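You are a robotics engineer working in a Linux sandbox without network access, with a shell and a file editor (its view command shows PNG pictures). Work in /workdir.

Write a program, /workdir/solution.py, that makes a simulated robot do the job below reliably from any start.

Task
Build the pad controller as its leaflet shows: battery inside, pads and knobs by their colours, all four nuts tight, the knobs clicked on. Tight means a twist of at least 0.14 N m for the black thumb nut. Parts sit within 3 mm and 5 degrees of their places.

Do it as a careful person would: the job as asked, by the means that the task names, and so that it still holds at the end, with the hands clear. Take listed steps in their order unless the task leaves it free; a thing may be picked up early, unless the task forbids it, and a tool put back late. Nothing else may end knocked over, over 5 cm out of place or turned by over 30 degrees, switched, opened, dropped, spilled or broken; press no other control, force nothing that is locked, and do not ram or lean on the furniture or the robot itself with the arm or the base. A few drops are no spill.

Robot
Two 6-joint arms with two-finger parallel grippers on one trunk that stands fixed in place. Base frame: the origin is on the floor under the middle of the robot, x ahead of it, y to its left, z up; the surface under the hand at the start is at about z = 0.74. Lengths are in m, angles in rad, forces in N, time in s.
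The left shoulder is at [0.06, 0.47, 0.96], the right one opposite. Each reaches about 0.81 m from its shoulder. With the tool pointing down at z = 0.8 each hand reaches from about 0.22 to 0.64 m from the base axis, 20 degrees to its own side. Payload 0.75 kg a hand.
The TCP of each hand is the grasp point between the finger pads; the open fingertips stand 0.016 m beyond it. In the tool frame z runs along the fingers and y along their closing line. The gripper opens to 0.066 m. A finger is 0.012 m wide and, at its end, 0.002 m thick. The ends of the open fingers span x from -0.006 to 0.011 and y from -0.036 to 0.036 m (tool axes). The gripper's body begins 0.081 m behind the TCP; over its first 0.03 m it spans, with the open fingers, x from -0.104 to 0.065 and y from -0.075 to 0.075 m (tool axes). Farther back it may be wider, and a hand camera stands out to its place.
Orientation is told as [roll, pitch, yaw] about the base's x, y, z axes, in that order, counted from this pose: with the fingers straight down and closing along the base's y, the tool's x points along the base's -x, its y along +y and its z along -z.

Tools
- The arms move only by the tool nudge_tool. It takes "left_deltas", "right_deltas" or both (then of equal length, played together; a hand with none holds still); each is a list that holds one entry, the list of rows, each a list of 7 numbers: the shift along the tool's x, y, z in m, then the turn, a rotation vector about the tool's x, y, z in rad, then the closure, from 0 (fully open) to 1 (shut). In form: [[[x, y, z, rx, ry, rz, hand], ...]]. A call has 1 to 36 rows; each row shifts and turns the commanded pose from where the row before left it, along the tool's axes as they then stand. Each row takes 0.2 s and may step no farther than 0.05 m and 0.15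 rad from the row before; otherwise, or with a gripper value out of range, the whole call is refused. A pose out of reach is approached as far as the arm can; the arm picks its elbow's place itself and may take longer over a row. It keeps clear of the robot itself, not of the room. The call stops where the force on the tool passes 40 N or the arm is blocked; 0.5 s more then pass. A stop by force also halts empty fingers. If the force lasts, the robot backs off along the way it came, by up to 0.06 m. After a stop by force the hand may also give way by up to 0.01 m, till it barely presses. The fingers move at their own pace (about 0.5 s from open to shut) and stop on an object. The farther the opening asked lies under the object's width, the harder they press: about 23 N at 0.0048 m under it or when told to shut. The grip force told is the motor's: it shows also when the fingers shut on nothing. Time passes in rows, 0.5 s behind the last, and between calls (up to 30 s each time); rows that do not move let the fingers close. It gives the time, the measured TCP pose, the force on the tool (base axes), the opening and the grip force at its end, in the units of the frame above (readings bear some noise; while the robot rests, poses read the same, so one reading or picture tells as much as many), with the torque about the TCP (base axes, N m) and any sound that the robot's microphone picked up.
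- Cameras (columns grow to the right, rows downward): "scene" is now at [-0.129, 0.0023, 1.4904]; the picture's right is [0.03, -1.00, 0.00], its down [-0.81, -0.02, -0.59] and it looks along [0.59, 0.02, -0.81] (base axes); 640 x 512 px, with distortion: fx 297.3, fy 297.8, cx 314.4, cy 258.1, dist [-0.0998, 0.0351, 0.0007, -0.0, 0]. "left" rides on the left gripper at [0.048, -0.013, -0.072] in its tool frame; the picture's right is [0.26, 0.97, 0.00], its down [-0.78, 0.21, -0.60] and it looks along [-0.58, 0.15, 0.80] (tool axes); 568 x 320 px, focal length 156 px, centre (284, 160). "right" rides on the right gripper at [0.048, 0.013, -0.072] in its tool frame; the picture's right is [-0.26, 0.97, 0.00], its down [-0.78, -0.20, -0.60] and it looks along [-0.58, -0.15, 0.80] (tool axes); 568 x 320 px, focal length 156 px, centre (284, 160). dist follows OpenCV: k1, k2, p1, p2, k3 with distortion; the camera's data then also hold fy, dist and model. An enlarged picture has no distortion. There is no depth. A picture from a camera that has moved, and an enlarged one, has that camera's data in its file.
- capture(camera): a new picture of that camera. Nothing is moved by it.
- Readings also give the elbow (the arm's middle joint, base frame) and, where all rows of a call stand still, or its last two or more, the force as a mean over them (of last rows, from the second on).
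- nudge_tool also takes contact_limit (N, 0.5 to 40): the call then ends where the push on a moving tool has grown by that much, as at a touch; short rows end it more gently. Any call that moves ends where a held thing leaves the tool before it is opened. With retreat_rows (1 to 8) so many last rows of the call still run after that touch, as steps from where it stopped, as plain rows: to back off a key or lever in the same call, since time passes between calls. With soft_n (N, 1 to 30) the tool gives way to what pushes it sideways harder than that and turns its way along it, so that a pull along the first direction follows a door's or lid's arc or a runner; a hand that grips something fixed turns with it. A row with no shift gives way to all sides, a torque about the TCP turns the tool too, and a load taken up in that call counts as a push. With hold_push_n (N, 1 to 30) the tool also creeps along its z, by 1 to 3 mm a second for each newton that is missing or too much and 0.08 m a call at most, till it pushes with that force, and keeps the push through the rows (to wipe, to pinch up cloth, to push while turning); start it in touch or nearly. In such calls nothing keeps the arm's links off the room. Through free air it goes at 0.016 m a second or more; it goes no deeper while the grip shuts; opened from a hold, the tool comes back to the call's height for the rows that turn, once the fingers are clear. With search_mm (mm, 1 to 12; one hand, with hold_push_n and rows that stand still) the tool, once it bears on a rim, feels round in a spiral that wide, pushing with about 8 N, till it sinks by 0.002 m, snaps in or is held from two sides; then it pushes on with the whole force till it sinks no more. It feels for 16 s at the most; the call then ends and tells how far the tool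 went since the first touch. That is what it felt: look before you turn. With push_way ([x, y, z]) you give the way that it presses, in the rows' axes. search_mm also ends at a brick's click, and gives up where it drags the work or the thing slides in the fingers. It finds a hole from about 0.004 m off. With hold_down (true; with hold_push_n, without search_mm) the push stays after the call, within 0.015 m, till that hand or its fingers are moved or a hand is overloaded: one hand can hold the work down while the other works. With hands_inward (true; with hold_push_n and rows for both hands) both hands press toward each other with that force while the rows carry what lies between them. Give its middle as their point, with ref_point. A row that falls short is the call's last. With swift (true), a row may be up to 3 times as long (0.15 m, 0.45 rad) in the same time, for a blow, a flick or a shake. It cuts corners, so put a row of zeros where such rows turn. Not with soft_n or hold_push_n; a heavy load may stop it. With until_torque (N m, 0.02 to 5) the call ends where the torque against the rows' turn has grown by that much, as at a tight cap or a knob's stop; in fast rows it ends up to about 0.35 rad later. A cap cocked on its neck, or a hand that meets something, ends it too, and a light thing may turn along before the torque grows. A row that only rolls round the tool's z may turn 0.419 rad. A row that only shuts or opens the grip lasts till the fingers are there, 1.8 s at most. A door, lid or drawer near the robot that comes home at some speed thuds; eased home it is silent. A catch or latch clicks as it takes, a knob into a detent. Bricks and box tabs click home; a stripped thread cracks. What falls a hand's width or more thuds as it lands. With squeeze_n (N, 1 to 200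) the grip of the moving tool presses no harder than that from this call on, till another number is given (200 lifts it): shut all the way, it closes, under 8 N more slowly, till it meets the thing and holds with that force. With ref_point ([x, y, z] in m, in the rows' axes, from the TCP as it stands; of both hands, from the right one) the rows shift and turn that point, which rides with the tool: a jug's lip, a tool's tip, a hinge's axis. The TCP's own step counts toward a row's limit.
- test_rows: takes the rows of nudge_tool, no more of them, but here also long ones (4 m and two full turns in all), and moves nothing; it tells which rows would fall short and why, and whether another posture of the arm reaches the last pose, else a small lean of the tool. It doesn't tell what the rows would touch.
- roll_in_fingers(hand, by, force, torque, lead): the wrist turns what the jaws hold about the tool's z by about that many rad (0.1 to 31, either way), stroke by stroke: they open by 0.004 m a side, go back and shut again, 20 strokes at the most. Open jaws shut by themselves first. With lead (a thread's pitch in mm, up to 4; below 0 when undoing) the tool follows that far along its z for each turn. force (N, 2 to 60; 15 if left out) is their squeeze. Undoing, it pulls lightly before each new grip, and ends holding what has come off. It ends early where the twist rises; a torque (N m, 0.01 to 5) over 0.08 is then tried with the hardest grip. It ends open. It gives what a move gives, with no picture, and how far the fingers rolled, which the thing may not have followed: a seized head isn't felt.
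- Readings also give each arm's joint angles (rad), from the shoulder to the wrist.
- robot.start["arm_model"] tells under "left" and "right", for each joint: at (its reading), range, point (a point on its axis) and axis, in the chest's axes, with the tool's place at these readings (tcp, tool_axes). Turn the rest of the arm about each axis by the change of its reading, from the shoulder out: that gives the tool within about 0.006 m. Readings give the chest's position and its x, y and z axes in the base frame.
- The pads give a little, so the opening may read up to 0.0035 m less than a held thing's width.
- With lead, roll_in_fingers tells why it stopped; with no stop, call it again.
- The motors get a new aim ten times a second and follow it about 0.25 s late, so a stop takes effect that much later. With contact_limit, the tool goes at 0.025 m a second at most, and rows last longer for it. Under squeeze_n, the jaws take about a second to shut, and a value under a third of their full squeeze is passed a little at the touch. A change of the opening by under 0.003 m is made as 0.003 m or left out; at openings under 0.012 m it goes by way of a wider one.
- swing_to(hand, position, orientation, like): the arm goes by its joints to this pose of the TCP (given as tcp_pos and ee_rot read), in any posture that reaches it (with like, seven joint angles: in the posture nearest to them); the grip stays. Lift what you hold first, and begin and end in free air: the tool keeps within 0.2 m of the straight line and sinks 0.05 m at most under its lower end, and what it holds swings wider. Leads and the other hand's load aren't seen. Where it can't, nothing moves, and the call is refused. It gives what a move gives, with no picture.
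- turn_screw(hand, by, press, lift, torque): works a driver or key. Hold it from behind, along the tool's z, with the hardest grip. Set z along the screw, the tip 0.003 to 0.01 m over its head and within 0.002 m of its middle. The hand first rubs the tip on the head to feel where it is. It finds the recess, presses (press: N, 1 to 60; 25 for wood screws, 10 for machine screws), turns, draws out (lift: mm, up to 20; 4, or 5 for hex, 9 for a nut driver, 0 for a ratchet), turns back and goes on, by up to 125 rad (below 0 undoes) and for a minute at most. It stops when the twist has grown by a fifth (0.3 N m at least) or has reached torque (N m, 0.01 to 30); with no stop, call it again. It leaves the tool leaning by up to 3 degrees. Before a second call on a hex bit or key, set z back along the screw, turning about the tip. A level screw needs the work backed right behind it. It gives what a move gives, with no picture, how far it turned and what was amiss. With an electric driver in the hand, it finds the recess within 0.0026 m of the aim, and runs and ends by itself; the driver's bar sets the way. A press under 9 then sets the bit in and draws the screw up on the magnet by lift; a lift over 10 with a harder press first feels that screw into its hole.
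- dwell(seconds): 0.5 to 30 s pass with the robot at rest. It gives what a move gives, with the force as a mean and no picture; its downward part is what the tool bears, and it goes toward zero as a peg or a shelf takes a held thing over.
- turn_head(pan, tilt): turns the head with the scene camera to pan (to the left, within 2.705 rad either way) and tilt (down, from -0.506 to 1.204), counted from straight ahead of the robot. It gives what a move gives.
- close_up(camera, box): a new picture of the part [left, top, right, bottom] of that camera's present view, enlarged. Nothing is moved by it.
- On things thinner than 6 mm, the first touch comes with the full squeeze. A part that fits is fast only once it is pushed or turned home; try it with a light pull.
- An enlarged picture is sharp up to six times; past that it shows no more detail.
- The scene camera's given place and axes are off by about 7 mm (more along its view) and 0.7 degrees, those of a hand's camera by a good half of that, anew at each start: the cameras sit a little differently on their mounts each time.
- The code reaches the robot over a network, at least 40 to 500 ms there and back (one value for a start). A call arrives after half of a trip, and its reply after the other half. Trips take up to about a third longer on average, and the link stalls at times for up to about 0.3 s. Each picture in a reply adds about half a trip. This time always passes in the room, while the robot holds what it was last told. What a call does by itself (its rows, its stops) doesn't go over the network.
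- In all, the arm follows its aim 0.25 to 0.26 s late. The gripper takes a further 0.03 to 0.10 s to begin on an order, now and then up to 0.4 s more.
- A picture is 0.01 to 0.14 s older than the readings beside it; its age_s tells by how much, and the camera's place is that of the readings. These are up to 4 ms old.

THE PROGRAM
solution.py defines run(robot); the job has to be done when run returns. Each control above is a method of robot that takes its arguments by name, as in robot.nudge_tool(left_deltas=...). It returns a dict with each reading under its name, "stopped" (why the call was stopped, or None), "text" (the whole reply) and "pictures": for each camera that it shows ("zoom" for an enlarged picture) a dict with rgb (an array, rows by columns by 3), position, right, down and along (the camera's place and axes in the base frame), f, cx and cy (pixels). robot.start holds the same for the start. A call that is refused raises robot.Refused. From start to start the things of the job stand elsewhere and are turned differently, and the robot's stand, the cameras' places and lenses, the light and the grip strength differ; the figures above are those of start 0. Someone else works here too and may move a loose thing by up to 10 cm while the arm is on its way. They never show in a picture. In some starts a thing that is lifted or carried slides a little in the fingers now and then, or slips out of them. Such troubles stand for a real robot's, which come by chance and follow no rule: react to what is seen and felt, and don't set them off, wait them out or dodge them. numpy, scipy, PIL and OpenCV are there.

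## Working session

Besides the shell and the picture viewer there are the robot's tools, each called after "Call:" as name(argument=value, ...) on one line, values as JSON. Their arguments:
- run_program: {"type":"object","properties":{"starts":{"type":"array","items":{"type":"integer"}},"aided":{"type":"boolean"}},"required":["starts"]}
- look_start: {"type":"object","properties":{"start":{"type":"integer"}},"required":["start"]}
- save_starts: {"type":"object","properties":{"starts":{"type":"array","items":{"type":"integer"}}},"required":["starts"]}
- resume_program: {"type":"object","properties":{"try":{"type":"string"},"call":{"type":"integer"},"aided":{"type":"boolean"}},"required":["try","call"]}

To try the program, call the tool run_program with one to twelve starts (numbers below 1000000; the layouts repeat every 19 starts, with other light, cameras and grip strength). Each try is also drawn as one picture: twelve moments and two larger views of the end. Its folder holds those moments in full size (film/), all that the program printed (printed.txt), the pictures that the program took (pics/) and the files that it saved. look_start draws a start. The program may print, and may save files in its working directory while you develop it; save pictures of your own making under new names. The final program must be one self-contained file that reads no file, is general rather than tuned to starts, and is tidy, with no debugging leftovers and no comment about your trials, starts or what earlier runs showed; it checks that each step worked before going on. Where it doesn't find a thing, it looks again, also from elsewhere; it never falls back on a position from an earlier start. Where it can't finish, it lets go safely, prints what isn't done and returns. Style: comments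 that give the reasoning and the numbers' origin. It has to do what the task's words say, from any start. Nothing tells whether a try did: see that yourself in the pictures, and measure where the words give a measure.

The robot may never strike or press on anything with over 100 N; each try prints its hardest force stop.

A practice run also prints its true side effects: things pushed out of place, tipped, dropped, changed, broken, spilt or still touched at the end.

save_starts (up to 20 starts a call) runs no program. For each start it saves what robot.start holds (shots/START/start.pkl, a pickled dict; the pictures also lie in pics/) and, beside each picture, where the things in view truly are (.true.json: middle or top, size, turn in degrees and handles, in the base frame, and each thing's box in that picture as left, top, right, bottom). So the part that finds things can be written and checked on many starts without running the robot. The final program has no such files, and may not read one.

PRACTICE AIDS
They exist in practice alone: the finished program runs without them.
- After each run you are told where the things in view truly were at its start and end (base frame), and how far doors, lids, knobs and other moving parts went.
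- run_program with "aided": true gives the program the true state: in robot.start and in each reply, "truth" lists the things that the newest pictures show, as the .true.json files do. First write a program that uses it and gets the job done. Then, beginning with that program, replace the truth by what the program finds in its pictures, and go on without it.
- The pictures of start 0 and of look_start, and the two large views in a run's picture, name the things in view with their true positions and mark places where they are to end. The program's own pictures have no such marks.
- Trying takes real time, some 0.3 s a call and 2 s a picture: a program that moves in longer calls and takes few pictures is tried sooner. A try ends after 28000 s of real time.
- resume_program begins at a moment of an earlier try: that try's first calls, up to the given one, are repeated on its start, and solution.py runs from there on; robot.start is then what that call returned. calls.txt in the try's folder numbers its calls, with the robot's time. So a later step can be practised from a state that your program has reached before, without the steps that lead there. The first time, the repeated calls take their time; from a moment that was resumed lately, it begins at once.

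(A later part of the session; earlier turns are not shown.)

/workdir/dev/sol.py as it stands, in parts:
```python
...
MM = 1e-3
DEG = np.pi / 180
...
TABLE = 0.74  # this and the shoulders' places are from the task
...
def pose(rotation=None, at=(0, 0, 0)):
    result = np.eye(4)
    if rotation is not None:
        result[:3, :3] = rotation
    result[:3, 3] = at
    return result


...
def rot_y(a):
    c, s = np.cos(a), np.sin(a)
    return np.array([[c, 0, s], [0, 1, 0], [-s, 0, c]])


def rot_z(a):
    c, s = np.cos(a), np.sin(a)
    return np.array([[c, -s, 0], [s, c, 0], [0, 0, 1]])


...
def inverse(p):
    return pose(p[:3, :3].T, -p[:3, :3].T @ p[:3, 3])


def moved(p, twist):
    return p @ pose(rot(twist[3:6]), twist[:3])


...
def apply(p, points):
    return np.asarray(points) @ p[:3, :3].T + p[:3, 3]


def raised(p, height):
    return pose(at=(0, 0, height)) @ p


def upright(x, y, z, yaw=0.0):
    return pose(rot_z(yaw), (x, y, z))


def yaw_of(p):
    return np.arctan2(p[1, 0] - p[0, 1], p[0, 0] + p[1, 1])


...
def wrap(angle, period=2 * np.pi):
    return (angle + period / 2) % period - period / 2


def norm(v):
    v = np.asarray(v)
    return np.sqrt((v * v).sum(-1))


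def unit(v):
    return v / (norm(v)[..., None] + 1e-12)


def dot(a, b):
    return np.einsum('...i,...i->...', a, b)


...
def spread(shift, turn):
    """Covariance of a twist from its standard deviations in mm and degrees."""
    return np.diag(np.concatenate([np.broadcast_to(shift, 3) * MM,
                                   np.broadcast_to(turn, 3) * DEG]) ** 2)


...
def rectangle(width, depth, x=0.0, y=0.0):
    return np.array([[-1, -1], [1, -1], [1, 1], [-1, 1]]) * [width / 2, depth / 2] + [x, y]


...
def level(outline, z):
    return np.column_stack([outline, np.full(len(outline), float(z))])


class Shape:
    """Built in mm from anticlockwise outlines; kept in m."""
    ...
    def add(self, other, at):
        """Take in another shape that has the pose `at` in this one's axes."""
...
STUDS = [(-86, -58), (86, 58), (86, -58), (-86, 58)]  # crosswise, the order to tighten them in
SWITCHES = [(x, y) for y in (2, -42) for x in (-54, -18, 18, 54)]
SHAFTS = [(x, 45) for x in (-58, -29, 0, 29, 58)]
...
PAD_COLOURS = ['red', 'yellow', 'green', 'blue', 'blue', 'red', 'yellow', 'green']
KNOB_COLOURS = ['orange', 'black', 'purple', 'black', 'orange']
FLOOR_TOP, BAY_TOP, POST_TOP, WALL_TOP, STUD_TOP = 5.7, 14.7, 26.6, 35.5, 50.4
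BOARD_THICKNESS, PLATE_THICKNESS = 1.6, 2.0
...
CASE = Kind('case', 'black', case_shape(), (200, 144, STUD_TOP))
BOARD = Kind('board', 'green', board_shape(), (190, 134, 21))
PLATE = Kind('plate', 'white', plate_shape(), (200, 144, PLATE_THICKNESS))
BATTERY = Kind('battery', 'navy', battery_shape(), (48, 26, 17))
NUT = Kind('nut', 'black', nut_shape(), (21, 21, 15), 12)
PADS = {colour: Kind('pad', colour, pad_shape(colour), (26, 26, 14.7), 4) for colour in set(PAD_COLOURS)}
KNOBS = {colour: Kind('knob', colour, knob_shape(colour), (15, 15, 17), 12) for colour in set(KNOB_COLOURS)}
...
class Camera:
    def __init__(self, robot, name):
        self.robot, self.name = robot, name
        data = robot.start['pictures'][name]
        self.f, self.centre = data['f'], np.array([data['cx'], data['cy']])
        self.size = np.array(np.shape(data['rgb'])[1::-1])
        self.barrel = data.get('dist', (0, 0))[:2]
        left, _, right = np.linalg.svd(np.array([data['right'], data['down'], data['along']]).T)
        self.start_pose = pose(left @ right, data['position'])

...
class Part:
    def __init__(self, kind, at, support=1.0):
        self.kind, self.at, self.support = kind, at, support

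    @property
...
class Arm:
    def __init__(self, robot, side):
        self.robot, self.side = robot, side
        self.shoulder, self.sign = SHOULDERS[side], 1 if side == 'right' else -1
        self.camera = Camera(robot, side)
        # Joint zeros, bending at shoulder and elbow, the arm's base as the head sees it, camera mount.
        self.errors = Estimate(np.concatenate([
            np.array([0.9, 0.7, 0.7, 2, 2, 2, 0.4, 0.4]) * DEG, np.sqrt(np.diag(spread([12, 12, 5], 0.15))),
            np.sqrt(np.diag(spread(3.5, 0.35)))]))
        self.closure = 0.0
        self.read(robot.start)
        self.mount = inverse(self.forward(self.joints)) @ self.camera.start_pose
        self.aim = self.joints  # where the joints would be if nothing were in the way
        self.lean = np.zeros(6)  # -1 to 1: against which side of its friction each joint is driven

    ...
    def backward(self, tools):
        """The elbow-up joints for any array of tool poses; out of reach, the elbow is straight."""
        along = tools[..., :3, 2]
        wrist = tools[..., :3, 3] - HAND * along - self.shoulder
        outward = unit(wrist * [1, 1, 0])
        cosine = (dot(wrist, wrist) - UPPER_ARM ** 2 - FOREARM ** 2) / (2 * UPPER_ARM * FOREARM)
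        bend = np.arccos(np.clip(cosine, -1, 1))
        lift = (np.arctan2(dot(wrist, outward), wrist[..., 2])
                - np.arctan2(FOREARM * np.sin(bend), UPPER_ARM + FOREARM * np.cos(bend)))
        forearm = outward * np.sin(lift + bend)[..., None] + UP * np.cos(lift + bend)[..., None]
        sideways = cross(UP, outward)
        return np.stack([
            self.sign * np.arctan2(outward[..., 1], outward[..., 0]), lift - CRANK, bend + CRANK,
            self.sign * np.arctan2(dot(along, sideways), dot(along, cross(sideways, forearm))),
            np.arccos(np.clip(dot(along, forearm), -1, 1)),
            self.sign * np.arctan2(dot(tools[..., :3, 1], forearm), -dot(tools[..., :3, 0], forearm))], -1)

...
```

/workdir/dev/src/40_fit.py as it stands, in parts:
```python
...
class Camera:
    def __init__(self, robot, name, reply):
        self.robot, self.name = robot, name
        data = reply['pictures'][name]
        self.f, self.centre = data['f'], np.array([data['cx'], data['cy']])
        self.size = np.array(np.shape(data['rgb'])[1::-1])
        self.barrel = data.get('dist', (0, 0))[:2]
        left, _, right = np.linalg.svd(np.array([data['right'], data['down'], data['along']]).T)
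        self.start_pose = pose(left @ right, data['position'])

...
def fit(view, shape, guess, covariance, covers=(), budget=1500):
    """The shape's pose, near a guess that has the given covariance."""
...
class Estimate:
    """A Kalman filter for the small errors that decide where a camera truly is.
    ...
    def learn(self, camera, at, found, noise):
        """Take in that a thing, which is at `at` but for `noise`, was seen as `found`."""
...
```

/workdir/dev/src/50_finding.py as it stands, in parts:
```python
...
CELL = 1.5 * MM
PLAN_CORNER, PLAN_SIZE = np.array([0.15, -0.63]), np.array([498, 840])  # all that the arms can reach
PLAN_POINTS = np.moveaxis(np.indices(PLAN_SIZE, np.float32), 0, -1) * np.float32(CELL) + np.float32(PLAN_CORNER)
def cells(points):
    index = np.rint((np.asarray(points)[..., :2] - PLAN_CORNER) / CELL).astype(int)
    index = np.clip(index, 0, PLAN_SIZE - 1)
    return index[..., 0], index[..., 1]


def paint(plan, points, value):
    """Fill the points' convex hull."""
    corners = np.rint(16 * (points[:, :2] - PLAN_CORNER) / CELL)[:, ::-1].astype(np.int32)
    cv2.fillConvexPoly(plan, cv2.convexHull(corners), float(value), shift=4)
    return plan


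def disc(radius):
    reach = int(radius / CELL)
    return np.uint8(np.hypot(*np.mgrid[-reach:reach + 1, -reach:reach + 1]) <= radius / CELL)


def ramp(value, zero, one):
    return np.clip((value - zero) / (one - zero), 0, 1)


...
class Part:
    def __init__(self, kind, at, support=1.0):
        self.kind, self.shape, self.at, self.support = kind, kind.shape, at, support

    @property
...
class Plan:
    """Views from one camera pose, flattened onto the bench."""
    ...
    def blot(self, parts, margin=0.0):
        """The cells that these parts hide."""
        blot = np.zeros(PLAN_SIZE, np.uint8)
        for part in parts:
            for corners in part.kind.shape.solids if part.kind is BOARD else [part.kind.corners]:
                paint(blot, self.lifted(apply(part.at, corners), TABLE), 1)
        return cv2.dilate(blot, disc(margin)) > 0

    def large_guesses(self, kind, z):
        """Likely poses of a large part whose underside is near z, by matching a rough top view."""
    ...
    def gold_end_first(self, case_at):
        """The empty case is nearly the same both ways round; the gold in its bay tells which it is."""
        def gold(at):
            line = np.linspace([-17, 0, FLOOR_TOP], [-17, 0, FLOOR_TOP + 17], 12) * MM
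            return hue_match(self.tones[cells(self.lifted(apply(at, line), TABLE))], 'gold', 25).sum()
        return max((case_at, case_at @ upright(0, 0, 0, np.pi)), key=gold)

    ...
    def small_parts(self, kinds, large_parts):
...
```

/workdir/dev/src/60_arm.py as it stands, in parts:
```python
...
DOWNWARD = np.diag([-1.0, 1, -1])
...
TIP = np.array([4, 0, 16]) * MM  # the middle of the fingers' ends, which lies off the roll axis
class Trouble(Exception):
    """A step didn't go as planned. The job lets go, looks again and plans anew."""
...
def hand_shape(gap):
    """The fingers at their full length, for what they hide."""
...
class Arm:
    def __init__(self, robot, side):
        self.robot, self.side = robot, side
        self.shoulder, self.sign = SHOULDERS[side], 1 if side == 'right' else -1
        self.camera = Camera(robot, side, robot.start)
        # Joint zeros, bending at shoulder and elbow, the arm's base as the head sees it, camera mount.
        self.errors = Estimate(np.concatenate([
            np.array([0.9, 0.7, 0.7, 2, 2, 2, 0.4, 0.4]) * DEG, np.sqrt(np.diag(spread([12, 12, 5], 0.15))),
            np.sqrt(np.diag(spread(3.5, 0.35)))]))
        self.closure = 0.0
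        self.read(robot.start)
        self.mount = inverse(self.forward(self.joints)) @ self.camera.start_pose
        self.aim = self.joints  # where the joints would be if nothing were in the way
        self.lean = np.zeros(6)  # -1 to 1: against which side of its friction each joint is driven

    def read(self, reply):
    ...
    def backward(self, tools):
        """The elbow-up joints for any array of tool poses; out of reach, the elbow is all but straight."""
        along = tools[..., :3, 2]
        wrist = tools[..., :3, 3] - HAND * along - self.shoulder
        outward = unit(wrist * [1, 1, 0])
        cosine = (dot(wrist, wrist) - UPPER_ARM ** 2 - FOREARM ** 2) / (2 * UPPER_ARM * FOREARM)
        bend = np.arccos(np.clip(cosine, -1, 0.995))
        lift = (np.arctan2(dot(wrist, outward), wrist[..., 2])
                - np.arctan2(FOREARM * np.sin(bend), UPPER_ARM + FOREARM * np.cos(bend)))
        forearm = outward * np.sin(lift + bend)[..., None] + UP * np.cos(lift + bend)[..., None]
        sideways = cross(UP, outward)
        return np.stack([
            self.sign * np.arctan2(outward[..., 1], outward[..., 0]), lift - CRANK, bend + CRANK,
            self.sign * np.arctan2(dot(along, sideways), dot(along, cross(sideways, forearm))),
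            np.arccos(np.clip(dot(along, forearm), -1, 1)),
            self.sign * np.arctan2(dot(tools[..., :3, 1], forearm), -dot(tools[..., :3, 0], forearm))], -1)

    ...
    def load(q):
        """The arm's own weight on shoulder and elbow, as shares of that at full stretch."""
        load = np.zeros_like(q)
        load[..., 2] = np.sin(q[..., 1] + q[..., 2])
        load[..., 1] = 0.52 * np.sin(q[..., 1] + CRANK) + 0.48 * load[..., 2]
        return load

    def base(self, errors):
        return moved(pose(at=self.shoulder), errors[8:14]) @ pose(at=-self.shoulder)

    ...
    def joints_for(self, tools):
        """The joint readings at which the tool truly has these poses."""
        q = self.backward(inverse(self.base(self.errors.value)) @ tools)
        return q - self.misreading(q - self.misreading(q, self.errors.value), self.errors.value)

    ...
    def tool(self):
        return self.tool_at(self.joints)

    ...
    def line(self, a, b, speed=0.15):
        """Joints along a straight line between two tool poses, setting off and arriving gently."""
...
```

```bash
cd /workdir
cat > dev/src/70_bench.py <<'E'


# ---------------------------------------------------------------------------------------------
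# What is where, as the head camera sees it. The head stays still, so its frame is the world's.
# ---------------------------------------------------------------------------------------------

class Slot:
    """A part's place in the case. `entry` is how far over it the part first meets anything."""

    def __init__(self, kind, spot, z, entry):
        self.kind, self.entry = kind, entry * MM
        self.at = pose(at=np.array([*spot, z]) * MM)
        self.filled = None  # the pose in the case of the part that was seen to sit here


BOARD_TOP, PLATE_TOP = POST_TOP + BOARD_THICKNESS, WALL_TOP + PLATE_THICKNESS
STAND_TOP = TABLE + 0.018


def leaflet():
    return ([Slot(BATTERY, (0, 0), FLOOR_TOP, BAY_TOP - FLOOR_TOP), Slot(BOARD, (0, 0), POST_TOP, STUD_TOP - POST_TOP)]
            + [Slot(PADS[colour], spot, BOARD_TOP, 5.8) for colour, spot in zip(PAD_COLOURS, SWITCHES)]
            + [Slot(PLATE, (0, 0), WALL_TOP, STUD_TOP - WALL_TOP)]
            + [Slot(NUT, spot, PLATE_TOP, STUD_TOP - PLATE_TOP) for spot in STUDS]
            + [Slot(KNOBS[colour], spot, PLATE_TOP + 1, 9.3) for colour, spot in zip(KNOB_COLOURS, SHAFTS)])


class Bench:
    def __init__(self, robot):
        robot.turn_head(pan=0, tilt=0.88)  # puts the kit in the middle of the picture
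        self.head = Camera(robot, 'scene', robot.capture(camera='scene'))
        self.errors = Estimate(np.sqrt(np.diag(spread([6, 6, 12], 0.6))))
        self.slots = leaflet()
        self.case, self.loose = None, []
        self.ground = self.clutter = np.zeros(PLAN_SIZE, bool)

    def eye(self, errors):
        return moved(self.head.start_pose, errors)

    def view(self, points, margin=0.0):
        points = np.asarray(points)[:, None] + level(rectangle(2 * margin, 2 * margin), 0)
        return self.head.view(self.eye(self.errors.value), points.reshape(-1, 3))

    @property
    def parts(self):
        return [self.case, *self.loose]

    def fill(self, slot, at):
        """Note that a part sits at this pose in the case, or with None that it doesn't."""
        slot.filled = at
        self.case.shape = Shape().add(CASE.shape, pose())
        for other in self.slots:
            if other.filled is not None:
                self.case.shape.add(other.kind.shape, other.filled)

    def locate(self, plan, kind, shape, guess):
        """A large part's pose near a guess, from a close-up of it, or None."""
        tilt = 0.3 if kind is CASE else 6
        doubt = self.errors.doubt(self.eye, guess) + spread([3, 3, 0.5], [tilt, tilt, 3])
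        ray = np.append(unit(apply(inverse(guess), plan.eye)), np.zeros(3))
        doubt += np.outer(ray, ray) * (0.002 if kind is CASE else 0.02) ** 2
        view = self.view(apply(guess, kind.corners), 0.012)
        found = fit(view, shape, guess, doubt, budget=5000)
        guesses = [found.at]
        if kind is CASE:
            guesses = [plan.gold_end_first(found.at)] if self.slots[1].filled is None else guesses
        found = fit(view, shape, guesses[0], spread(1.5, 0.7))
        return found if found.support > 0.62 else None

    def find_large(self, plan, kind, known):
        """Look where the part was, then wherever the plan shows something like it."""
        shape, top, offset = kind.shape, kind, pose()
        if kind is CASE and known:
            shape = known.shape
            for slot in self.slots:
                if slot.kind.large and slot.filled is not None:
                    top, offset = slot.kind, slot.at
        height = TABLE + offset[2, 3] if kind is CASE else STAND_TOP
        elsewhere = (guess @ inverse(offset) for guess in plan.large_guesses(top, height))
        for guess in itertools.chain([known.at] if known else [], elsewhere):
            found = self.locate(plan, kind, shape, guess)
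            if found:
                return found
        return None

    def level_head(self, plan):
        """The case and the plate on its stand lie level at known heights: that sets the camera right."""
        for kind, z in ((CASE, TABLE), (PLATE, STAND_TOP)):
            found = self.find_large(plan, kind, None)
            if found:
                self.errors.learn(self.eye, upright(*found.at[:2, 3], z, yaw_of(found.at)), found,
                                  spread([100, 100, 0.3], [0.05, 0.05, 30]))
        for view in plan.views:
            view.at = self.eye(self.errors.value)
        return Plan(plan.views)

    def survey(self):
        plan = Plan([self.view(level(rectangle(0.64, 0.42, 0.52, y), TABLE)) for y in (0.36, -0.36, 0)])
        if self.case is None:
            plan = self.level_head(plan)
        found = self.find_large(plan, CASE, self.case)
        if not found:
            raise Trouble('the case is not to be seen')
        self.case = self.case or Part(CASE, found.at)
        self.case.at = found.at
        wanted = [slot.kind for slot in self.slots if slot.filled is None]
        before, self.loose = {part.kind: part for part in self.loose}, []
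        for kind in (kind for kind in wanted if kind.large):
            found = self.find_large(plan, kind, before.get(kind))
            if found:
                self.loose.append(Part(kind, found.at))
        for part in plan.small_parts([kind for kind in wanted if not kind.large], self.parts):
            if part.kind in wanted:
                wanted.remove(part.kind)
                self.loose.append(part)
        self.map_ground(plan)

    def map_ground(self, plan):
        """Sort the bench into ground, which is free but for the kit's parts, and other people's things."""
        bare = plan.bare(self.parts)
        top = paint(np.zeros(PLAN_SIZE, np.uint8), PLAN_POINTS[bare], 1) > 0
        sheets = [part for part in self.loose if part.kind.large]
        standing = [part for part in self.parts if part not in sheets]
        ground = np.uint8(bare | plan.blot(standing, 7 * MM))
        self.ground = top & (cv2.morphologyEx(ground, cv2.MORPH_CLOSE, disc(5 * MM)) > 0)
        self.clutter = top & ~self.ground & ~plan.blot(sheets, 4 * MM)

    def heights(self, without, margin):
        """The plan of how high things reach, widened by a margin."""
        heights = np.float32(TABLE + 0.02 * self.clutter)  # stands and piano keys are no higher
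        solids = [apply(part.at, corners) for part in self.parts if part is not without
                  for corners in part.shape.solids]
        for corners in sorted(solids, key=lambda corners: corners[:, 2].max()):
            paint(heights, corners, corners[:, 2].max())
        return cv2.dilate(heights, disc(margin))
E
cat > dev/src/75_planning.py <<'E'


# ---------------------------------------------------------------------------------------------
# Planning. Pointing straight down, the hands don't reach the case where it stands, and they share
# only a small patch of the bench. So the case is first brought nearer, hands may lean, and a part
# that one hand can't take all the way is set down where the other can.
# ---------------------------------------------------------------------------------------------

UPRIGHT_REACH, LEANING_REACH = 0.578, 0.66  # from a shoulder, with the elbow still well bent
LEANS = np.array([0, 10, -10, 20, -20, 28, -28, 36, -36]) * DEG


class Grip:
    """A way to hold a part: the fingertips meet at `spot` (mm) and lean about their closing line."""

    def __init__(self, spot, yaw, lean, width, cost=0.0, centred=False):
        pinch = (TIP - [0, 0, 4 * MM]) * [not centred, 1, 1]
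        self.tool = pose(rot_z(yaw * DEG) @ rot_y(lean) @ DOWNWARD, np.array(spot) * MM) @ pose(at=-pinch)
        self.tool[2, 3] += (4 * np.cos(lean) + 5 * abs(np.sin(lean)) - 4) * MM  # the tips' corners go no lower
        self.lean, self.width = lean, width * MM
        self.cost = cost + (lean / (30 * DEG)) ** 2


def grips_of(kind):
    """Places as (spot, yaw, width, cost); the cost grows with the lever that the weight gets."""
    if kind is CASE:
        places = [((x, side * 70.6, 22), 0, 2.8, abs(x) / 60) for side in (-1, 1) for x in (-50, -25, 0, 25, 50)]
        places += [((side * 98.6, y, 22), 90, 2.8, 0.3 + abs(y) / 60) for side in (-1, 1) for y in (-25, 0, 25)]
    elif kind is BOARD:
        places = [((x, 45, 6.6), 0, 12.3, abs(x) / 30) for x in (-29, 0, 29)] + [((0, 45, 6.6), 90, 12.3, 1.5)]
    elif kind is PLATE:
        places = [((x, -20, 2), 0, 15, 0.2) for x in (-18, 18)] + [((x, 2, 2), 90, 7, abs(x) / 50) for x in (-36, 0, 36)]
    else:
        places = [((0, 0, {'battery': 10, 'pad': 9, 'nut': 9, 'knob': 7.5}[kind.name]), 0, kind.size[1] / MM, 0)]
    return [Grip(spot, yaw + more, lean, width, cost, centred=kind is NUT and lean == 0)
            for spot, yaw, width, cost in places for more in ((0, 180) if kind.turns == 1 else (0,)) for lean in LEANS]


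def outline_points(outline, spacing):
    return np.vstack([np.linspace(a, b, 1 + int(norm(b - a) / spacing), endpoint=False)
                      for a, b in zip(outline, np.roll(outline, -1, 0))])


def hand_points(gap, spacing=4 * MM):
    """Points all round the fingers, and round the gripper's body as the task gives it."""
    rings = [level(rectangle(0.169, 0.15, -0.0195), -0.078), level(rectangle(0.04, 0.07, 0.048), -0.066)]
    for corners in hand_shape(gap).solids:
        rings += [corners[4:] + share * (corners[:4] - corners[4:]) for share in (0, 0.05, 0.1, 0.16, 0.25, 0.4, 0.6)]
    return np.vstack([outline_points(ring, spacing) for ring in rings])


def depth_in(heights, tools, points):
    """How deep the deepest of the points is in the things on the bench, for each tool pose."""
    spots = points @ np.swapaxes(tools[..., :3, :3], -1, -2) + tools[..., None, :3, 3]
    return (heights[cells(spots)] - spots[..., 2]).max(-1)


class Move:
    """One hand takes a part, whose pose counts as `start`, and puts it at `goal`."""

    def __init__(self, cost, arm, grip, start, goal):
        self.cost, self.arm, self.grip, self.start, self.goal = cost, arm, grip, start, goal


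class Planner:
    def __init__(self, bench, arms):
        self.bench, self.arms = bench, arms

    @staticmethod
    def strain(arm, kind, grips, at, heights=None, spare=0.0):
        """The cost of holding a part at `at`, by (..., variant, grip); infinite where it can't be."""
        tools = (at[..., None, :, :] @ kind.variants)[..., None, :, :] @ np.array([grip.tool for grip in grips])
        room = np.minimum(arm.room(tools), arm.room(raised(tools, 0.045)) + 0.03)
        cost = np.where(room > 0, ramp(room, 0.3, 0) ** 2 + [grip.cost / 2 for grip in grips], np.inf)
        if heights is not None:
            for k, grip in enumerate(grips):
                depth = depth_in(heights, tools[:, k], hand_points(grip.width + 2 * spare))
                cost[:, k] += np.where(depth > 0, 3 + depth / MM, 0)
            # The camera should be on the side where there is more of a large thing to see.
            cost -= 2 * dot(tools[..., :3, 0], at[:3, 3] - tools[..., :3, 3]) * kind.large
        return cost, tools

    def ends(self, arm, part, grips, goal, into_case):
        heights = self.bench.heights(part, 1.5 * MM)
        first, first_tools = self.strain(arm, part.kind, grips, part.at, heights, PICK_SPARE)
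        last, last_tools = self.strain(arm, part.kind, grips, goal, heights if into_case and part.kind is not PLATE else None,
                                       RELEASE_SPARE)
        if into_case:
            last += 0.5 - 5 * dot(last_tools[..., :3, 0], self.bench.case.at[:3, 3] - goal[:3, 3])
            if part.kind.round:  # nuts are turned and knobs pushed along the fingers
                last[:, [grip.lean != 0 for grip in grips]] = np.inf
        return first, last, arm.joints_for(first_tools)[..., 5], arm.joints_for(last_tools)[..., 5]

    def direct(self, part, goal, into_case):
        """The best way to take a part to its goal in one go, or None."""
        grips, moves = grips_of(part.kind), []
        for arm in self.arms:
            first, last, first_roll, last_roll = self.ends(arm, part, grips, goal, into_case)
            cost = first[:, None] + last + 0.05 * np.abs(first_roll[:, None] - last_roll)
            i, j, k = np.unravel_index(cost.argmin(), cost.shape)
            variants = part.kind.variants
            moves.append(Move(cost[i, j, k], arm, grips[k], part.at @ variants[i], goal @ variants[j]))
        best = min(moves, key=lambda move: move.cost)
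        return best if np.isfinite(best.cost) else None

    def free_poses(self, part, reserved):
        """Poses on the bench at which the part has room, and how much more room than it needs."""
        free = np.uint8(self.bench.ground & (self.bench.heights(part, 0) < TABLE + MM))
        for corners in reserved:
            paint(free, corners, 0)
        clearance = cv2.distanceTransform(free, cv2.DIST_L2, 3) * CELL
        step = 0.02 if part.kind.turns > 1 else 0.025
        yaws = np.arange(0, 360 / part.kind.turns, 30) * DEG
        poses = np.array([upright(x, y, TABLE, yaw) for x in np.arange(0.28, 0.62, step)
                          for y in np.arange(-0.4, 0.4, step) for yaw in yaws])
        spare = clearance[cells(footprints(poses, part.kind))].min(-1) - (0.008 if part.kind.large else 0.016)
        return poses[spare > 0], spare[spare > 0]

    def by_way_of(self, part, goal, into_case, reserved=()):
        """The best move to a free place from which one more move gets the part to its goal."""
        case = self.bench.case
        unseen = [] if part is case else [np.vstack([case.corners, case.corners + [0.04, 0, 0]])]
        poses, spare = self.free_poses(part, [*reserved, *unseen])
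        grips = grips_of(part.kind)
        there, onward = np.full((2, len(poses)), np.inf)
        for arm in self.arms:
            first, last = (cost.min(0) for cost in self.ends(arm, part, grips, goal, into_case)[:2])
            for k in np.flatnonzero(np.isfinite(np.minimum(first, last))):
                cost = self.strain(arm, part.kind, grips[k:k + 1], poses)[0].min((1, 2), initial=np.inf)
                there, onward = np.minimum(there, first[k] + cost), np.minimum(onward, cost + last[k])
        way = norm(poses[:, :3, 3] - part.at[:3, 3]) + norm(poses[:, :3, 3] - goal[:3, 3])
        cost = there + onward + way + 0.7 * ramp(spare, 0.02, 0)
        if not np.isfinite(cost).any():
            return None
        move = self.direct(part, poses[cost.argmin()], False)
        move.cost = cost.min()
        return move

    def next_move(self, part, goal, into_case):
        """The move to make now, and whether it ends at the goal."""
        direct = self.direct(part, goal, into_case)
        if direct and direct.cost < 3.5:
            return direct, True
        detour = self.by_way_of(part, goal, into_case)
        if not direct and not detour:
            raise Trouble(f'no hand can get the {part.kind} to its place')
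        if direct and (not detour or direct.cost < detour.cost + 1.5):
            return direct, True
        return detour, False

    def stretch(self, points):
        """How far points are from each shoulder, over the ground."""
        return np.array([norm((points - apply(arm.base(arm.errors.value), arm.shoulder))[..., :2]) for arm in self.arms])

    def in_the_way(self, case_poses, part):
        local = (part.middle - case_poses[..., None, :3, 3]) @ case_poses[..., :3, :3]
        beyond = norm(np.maximum(np.abs(local[..., 0, :2]) - CASE.size[:2] / 2, 0))
        return beyond < norm(part.kind.size[:2]) / 2 + 0.014

    def awkwardness(self, poses):
        """For poses of the case, roughly how many hand-overs the rest of the job would take."""
        cost = np.zeros(len(poses))
        for slot in (slot for slot in self.bench.slots if slot.filled is None):
            spot = slot.at[:3, 3] + [0, 0.045 * (slot.kind is BOARD), 0]
            over = self.stretch(poses[:, :3, :3] @ spot + poses[:, :3, 3])
            over -= UPRIGHT_REACH if slot.kind.round else LEANING_REACH - 0.03 * slot.kind.large
            cost += np.where(over.min(0) > 0, np.inf, 0.3 * ramp(over.min(0), -0.03, 0))
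            places = [part.middle for part in self.bench.loose if part.kind.name == slot.kind.name]
            if places:
                nearer = self.stretch(np.mean(places, 0)).argmin()
                cost += (4 if slot.kind.large else 0.6) * ramp(over[nearer], -0.04, 0.01)
        return cost

    def working_place(self):
        """Where to put the case so that every step is in reach and little has to be cleared."""
        case = self.bench.case
        poses = np.array([upright(x, y, TABLE, yaw) for x in np.arange(0.32, 0.54, 0.01)
                          for y in np.arange(-0.24, 0.2, 0.015) for yaw in np.arange(0, 360, 10) * DEG])
        cost = self.awkwardness(poses)
        poses, cost = poses[np.isfinite(cost)], cost[np.isfinite(cost)]
        clearance = cv2.distanceTransform(np.uint8(self.bench.ground), cv2.DIST_L2, 3) * CELL
        spare = clearance[cells(footprints(poses, CASE))].min(-1)
        cost += np.where(spare > 0.006, ramp(spare, 0.03, 0), np.inf)
        cost += sum(0.8 * self.in_the_way(poses, part) for part in self.bench.loose if not part.kind.large)
        cost += 0.6 * np.abs(wrap(np.arctan2(poses[:, 1, 0], poses[:, 0, 0]) - yaw_of(case.at)))
        cost += 3 * norm(poses[:, :3, 3] - case.at[:3, 3])
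        for part, offset in [(case, pose())] + [(part, slot.at) for slot in self.bench.slots
                                                for part in self.bench.loose if part.kind is slot.kind and part.kind.large]:
            best = np.argsort(cost)[:600]
            poses, cost = poses[best], cost[best]
            grips, carry = grips_of(part.kind), np.full(len(poses), 6.0)
            for arm in self.arms:
                first = self.strain(arm, part.kind, grips, part.at)[0]
                carry = np.minimum(carry, (first + self.strain(arm, part.kind, grips, poses @ offset)[0]).min((1, 2)))
            cost += carry
        if not np.isfinite(cost).any():
            raise Trouble('there is no room for the case within reach')
        return poses[cost.argmin()]


def footprints(poses, kind):
    grid = np.array([[x, y, 0] for x in np.linspace(-0.5, 0.5, 3 + 10 * kind.large)
                     for y in np.linspace(-0.5, 0.5, 3 + 6 * kind.large)]) * kind.size
    return grid @ np.swapaxes(poses[:, :3, :3], 1, 2) + poses[:, None, :3, 3]


PICK_SPARE, RELEASE_SPARE = 4.5 * MM, 2.2 * MM  # between each open finger and the part
E
python - <<'E'
p='/workdir/dev/src/40_fit.py'; s=open(p).read()
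s=s.replace("""    def __init__(self, robot, name):
        self.robot, self.name = robot, name
        data = robot.start['pictures'][name]""","""    def __init__(self, robot, name, reply):
        self.robot, self.name = robot, name
        data = reply['pictures'][name]""")
open(p,'w').write(s)
p='/workdir/dev/src/60_arm.py'; s=open(p).read()
s=s.replace("Camera(robot, side)","Camera(robot, side, robot.start)").replace("np.arccos(np.clip(cosine, -1, 1))\n        lift","np.arccos(np.clip(cosine, -1, 0.995))\n        lift").replace("the elbow is straight.","the elbow is all but straight.")
open(p,'w').write(s)
p='/workdir/dev/src/50_finding.py'; s=open(p).read()
s=s.replace("self.kind, self.at, self.support = kind, at, support\n","self.kind, self.shape, self.at, self.support = kind, kind.shape, at, support\n")
open(p,'w').write(s)
import pickle
d=pickle.load(open('/workdir/shots/0/start.pkl','rb')); print({k:v for k,v in d['pictures']['scene'].items() if k!='rgb'}); print([k for k in d])
E
```

```text
{'position': array([-0.129 ,  0.0023,  1.4904]), 'right': array([ 0.0295, -0.9996,  0.    ]), 'down': array([-0.8081, -0.0239, -0.5886]), 'along': array([ 0.5884,  0.0174, -0.8084]), 'f': 297.3, 'cx': 314.4, 'cy': 258.1, 'fy': 297.8, 'dist': array([-0.0998,  0.0351,  0.0007, -0.    ,  0.    ]), 'model': 'radial', 'age_s': 0.029}
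['stopped', 'text', 'time', 'left_tcp_pos', 'left_ee_rot', 'left_contact_force', 'left_torque', 'left_finger_gap', 'left_grip_force', 'left_joint angles', 'left_elbow', 'right_tcp_pos', 'right_ee_rot', 'right_contact_force', 'right_torque', 'right_finger_gap', 'right_grip_force', 'right_joint angles', 'right_elbow', 'chest position', 'chest axes', 'head pan, tilt', 'pictures', 'arm_model']
```

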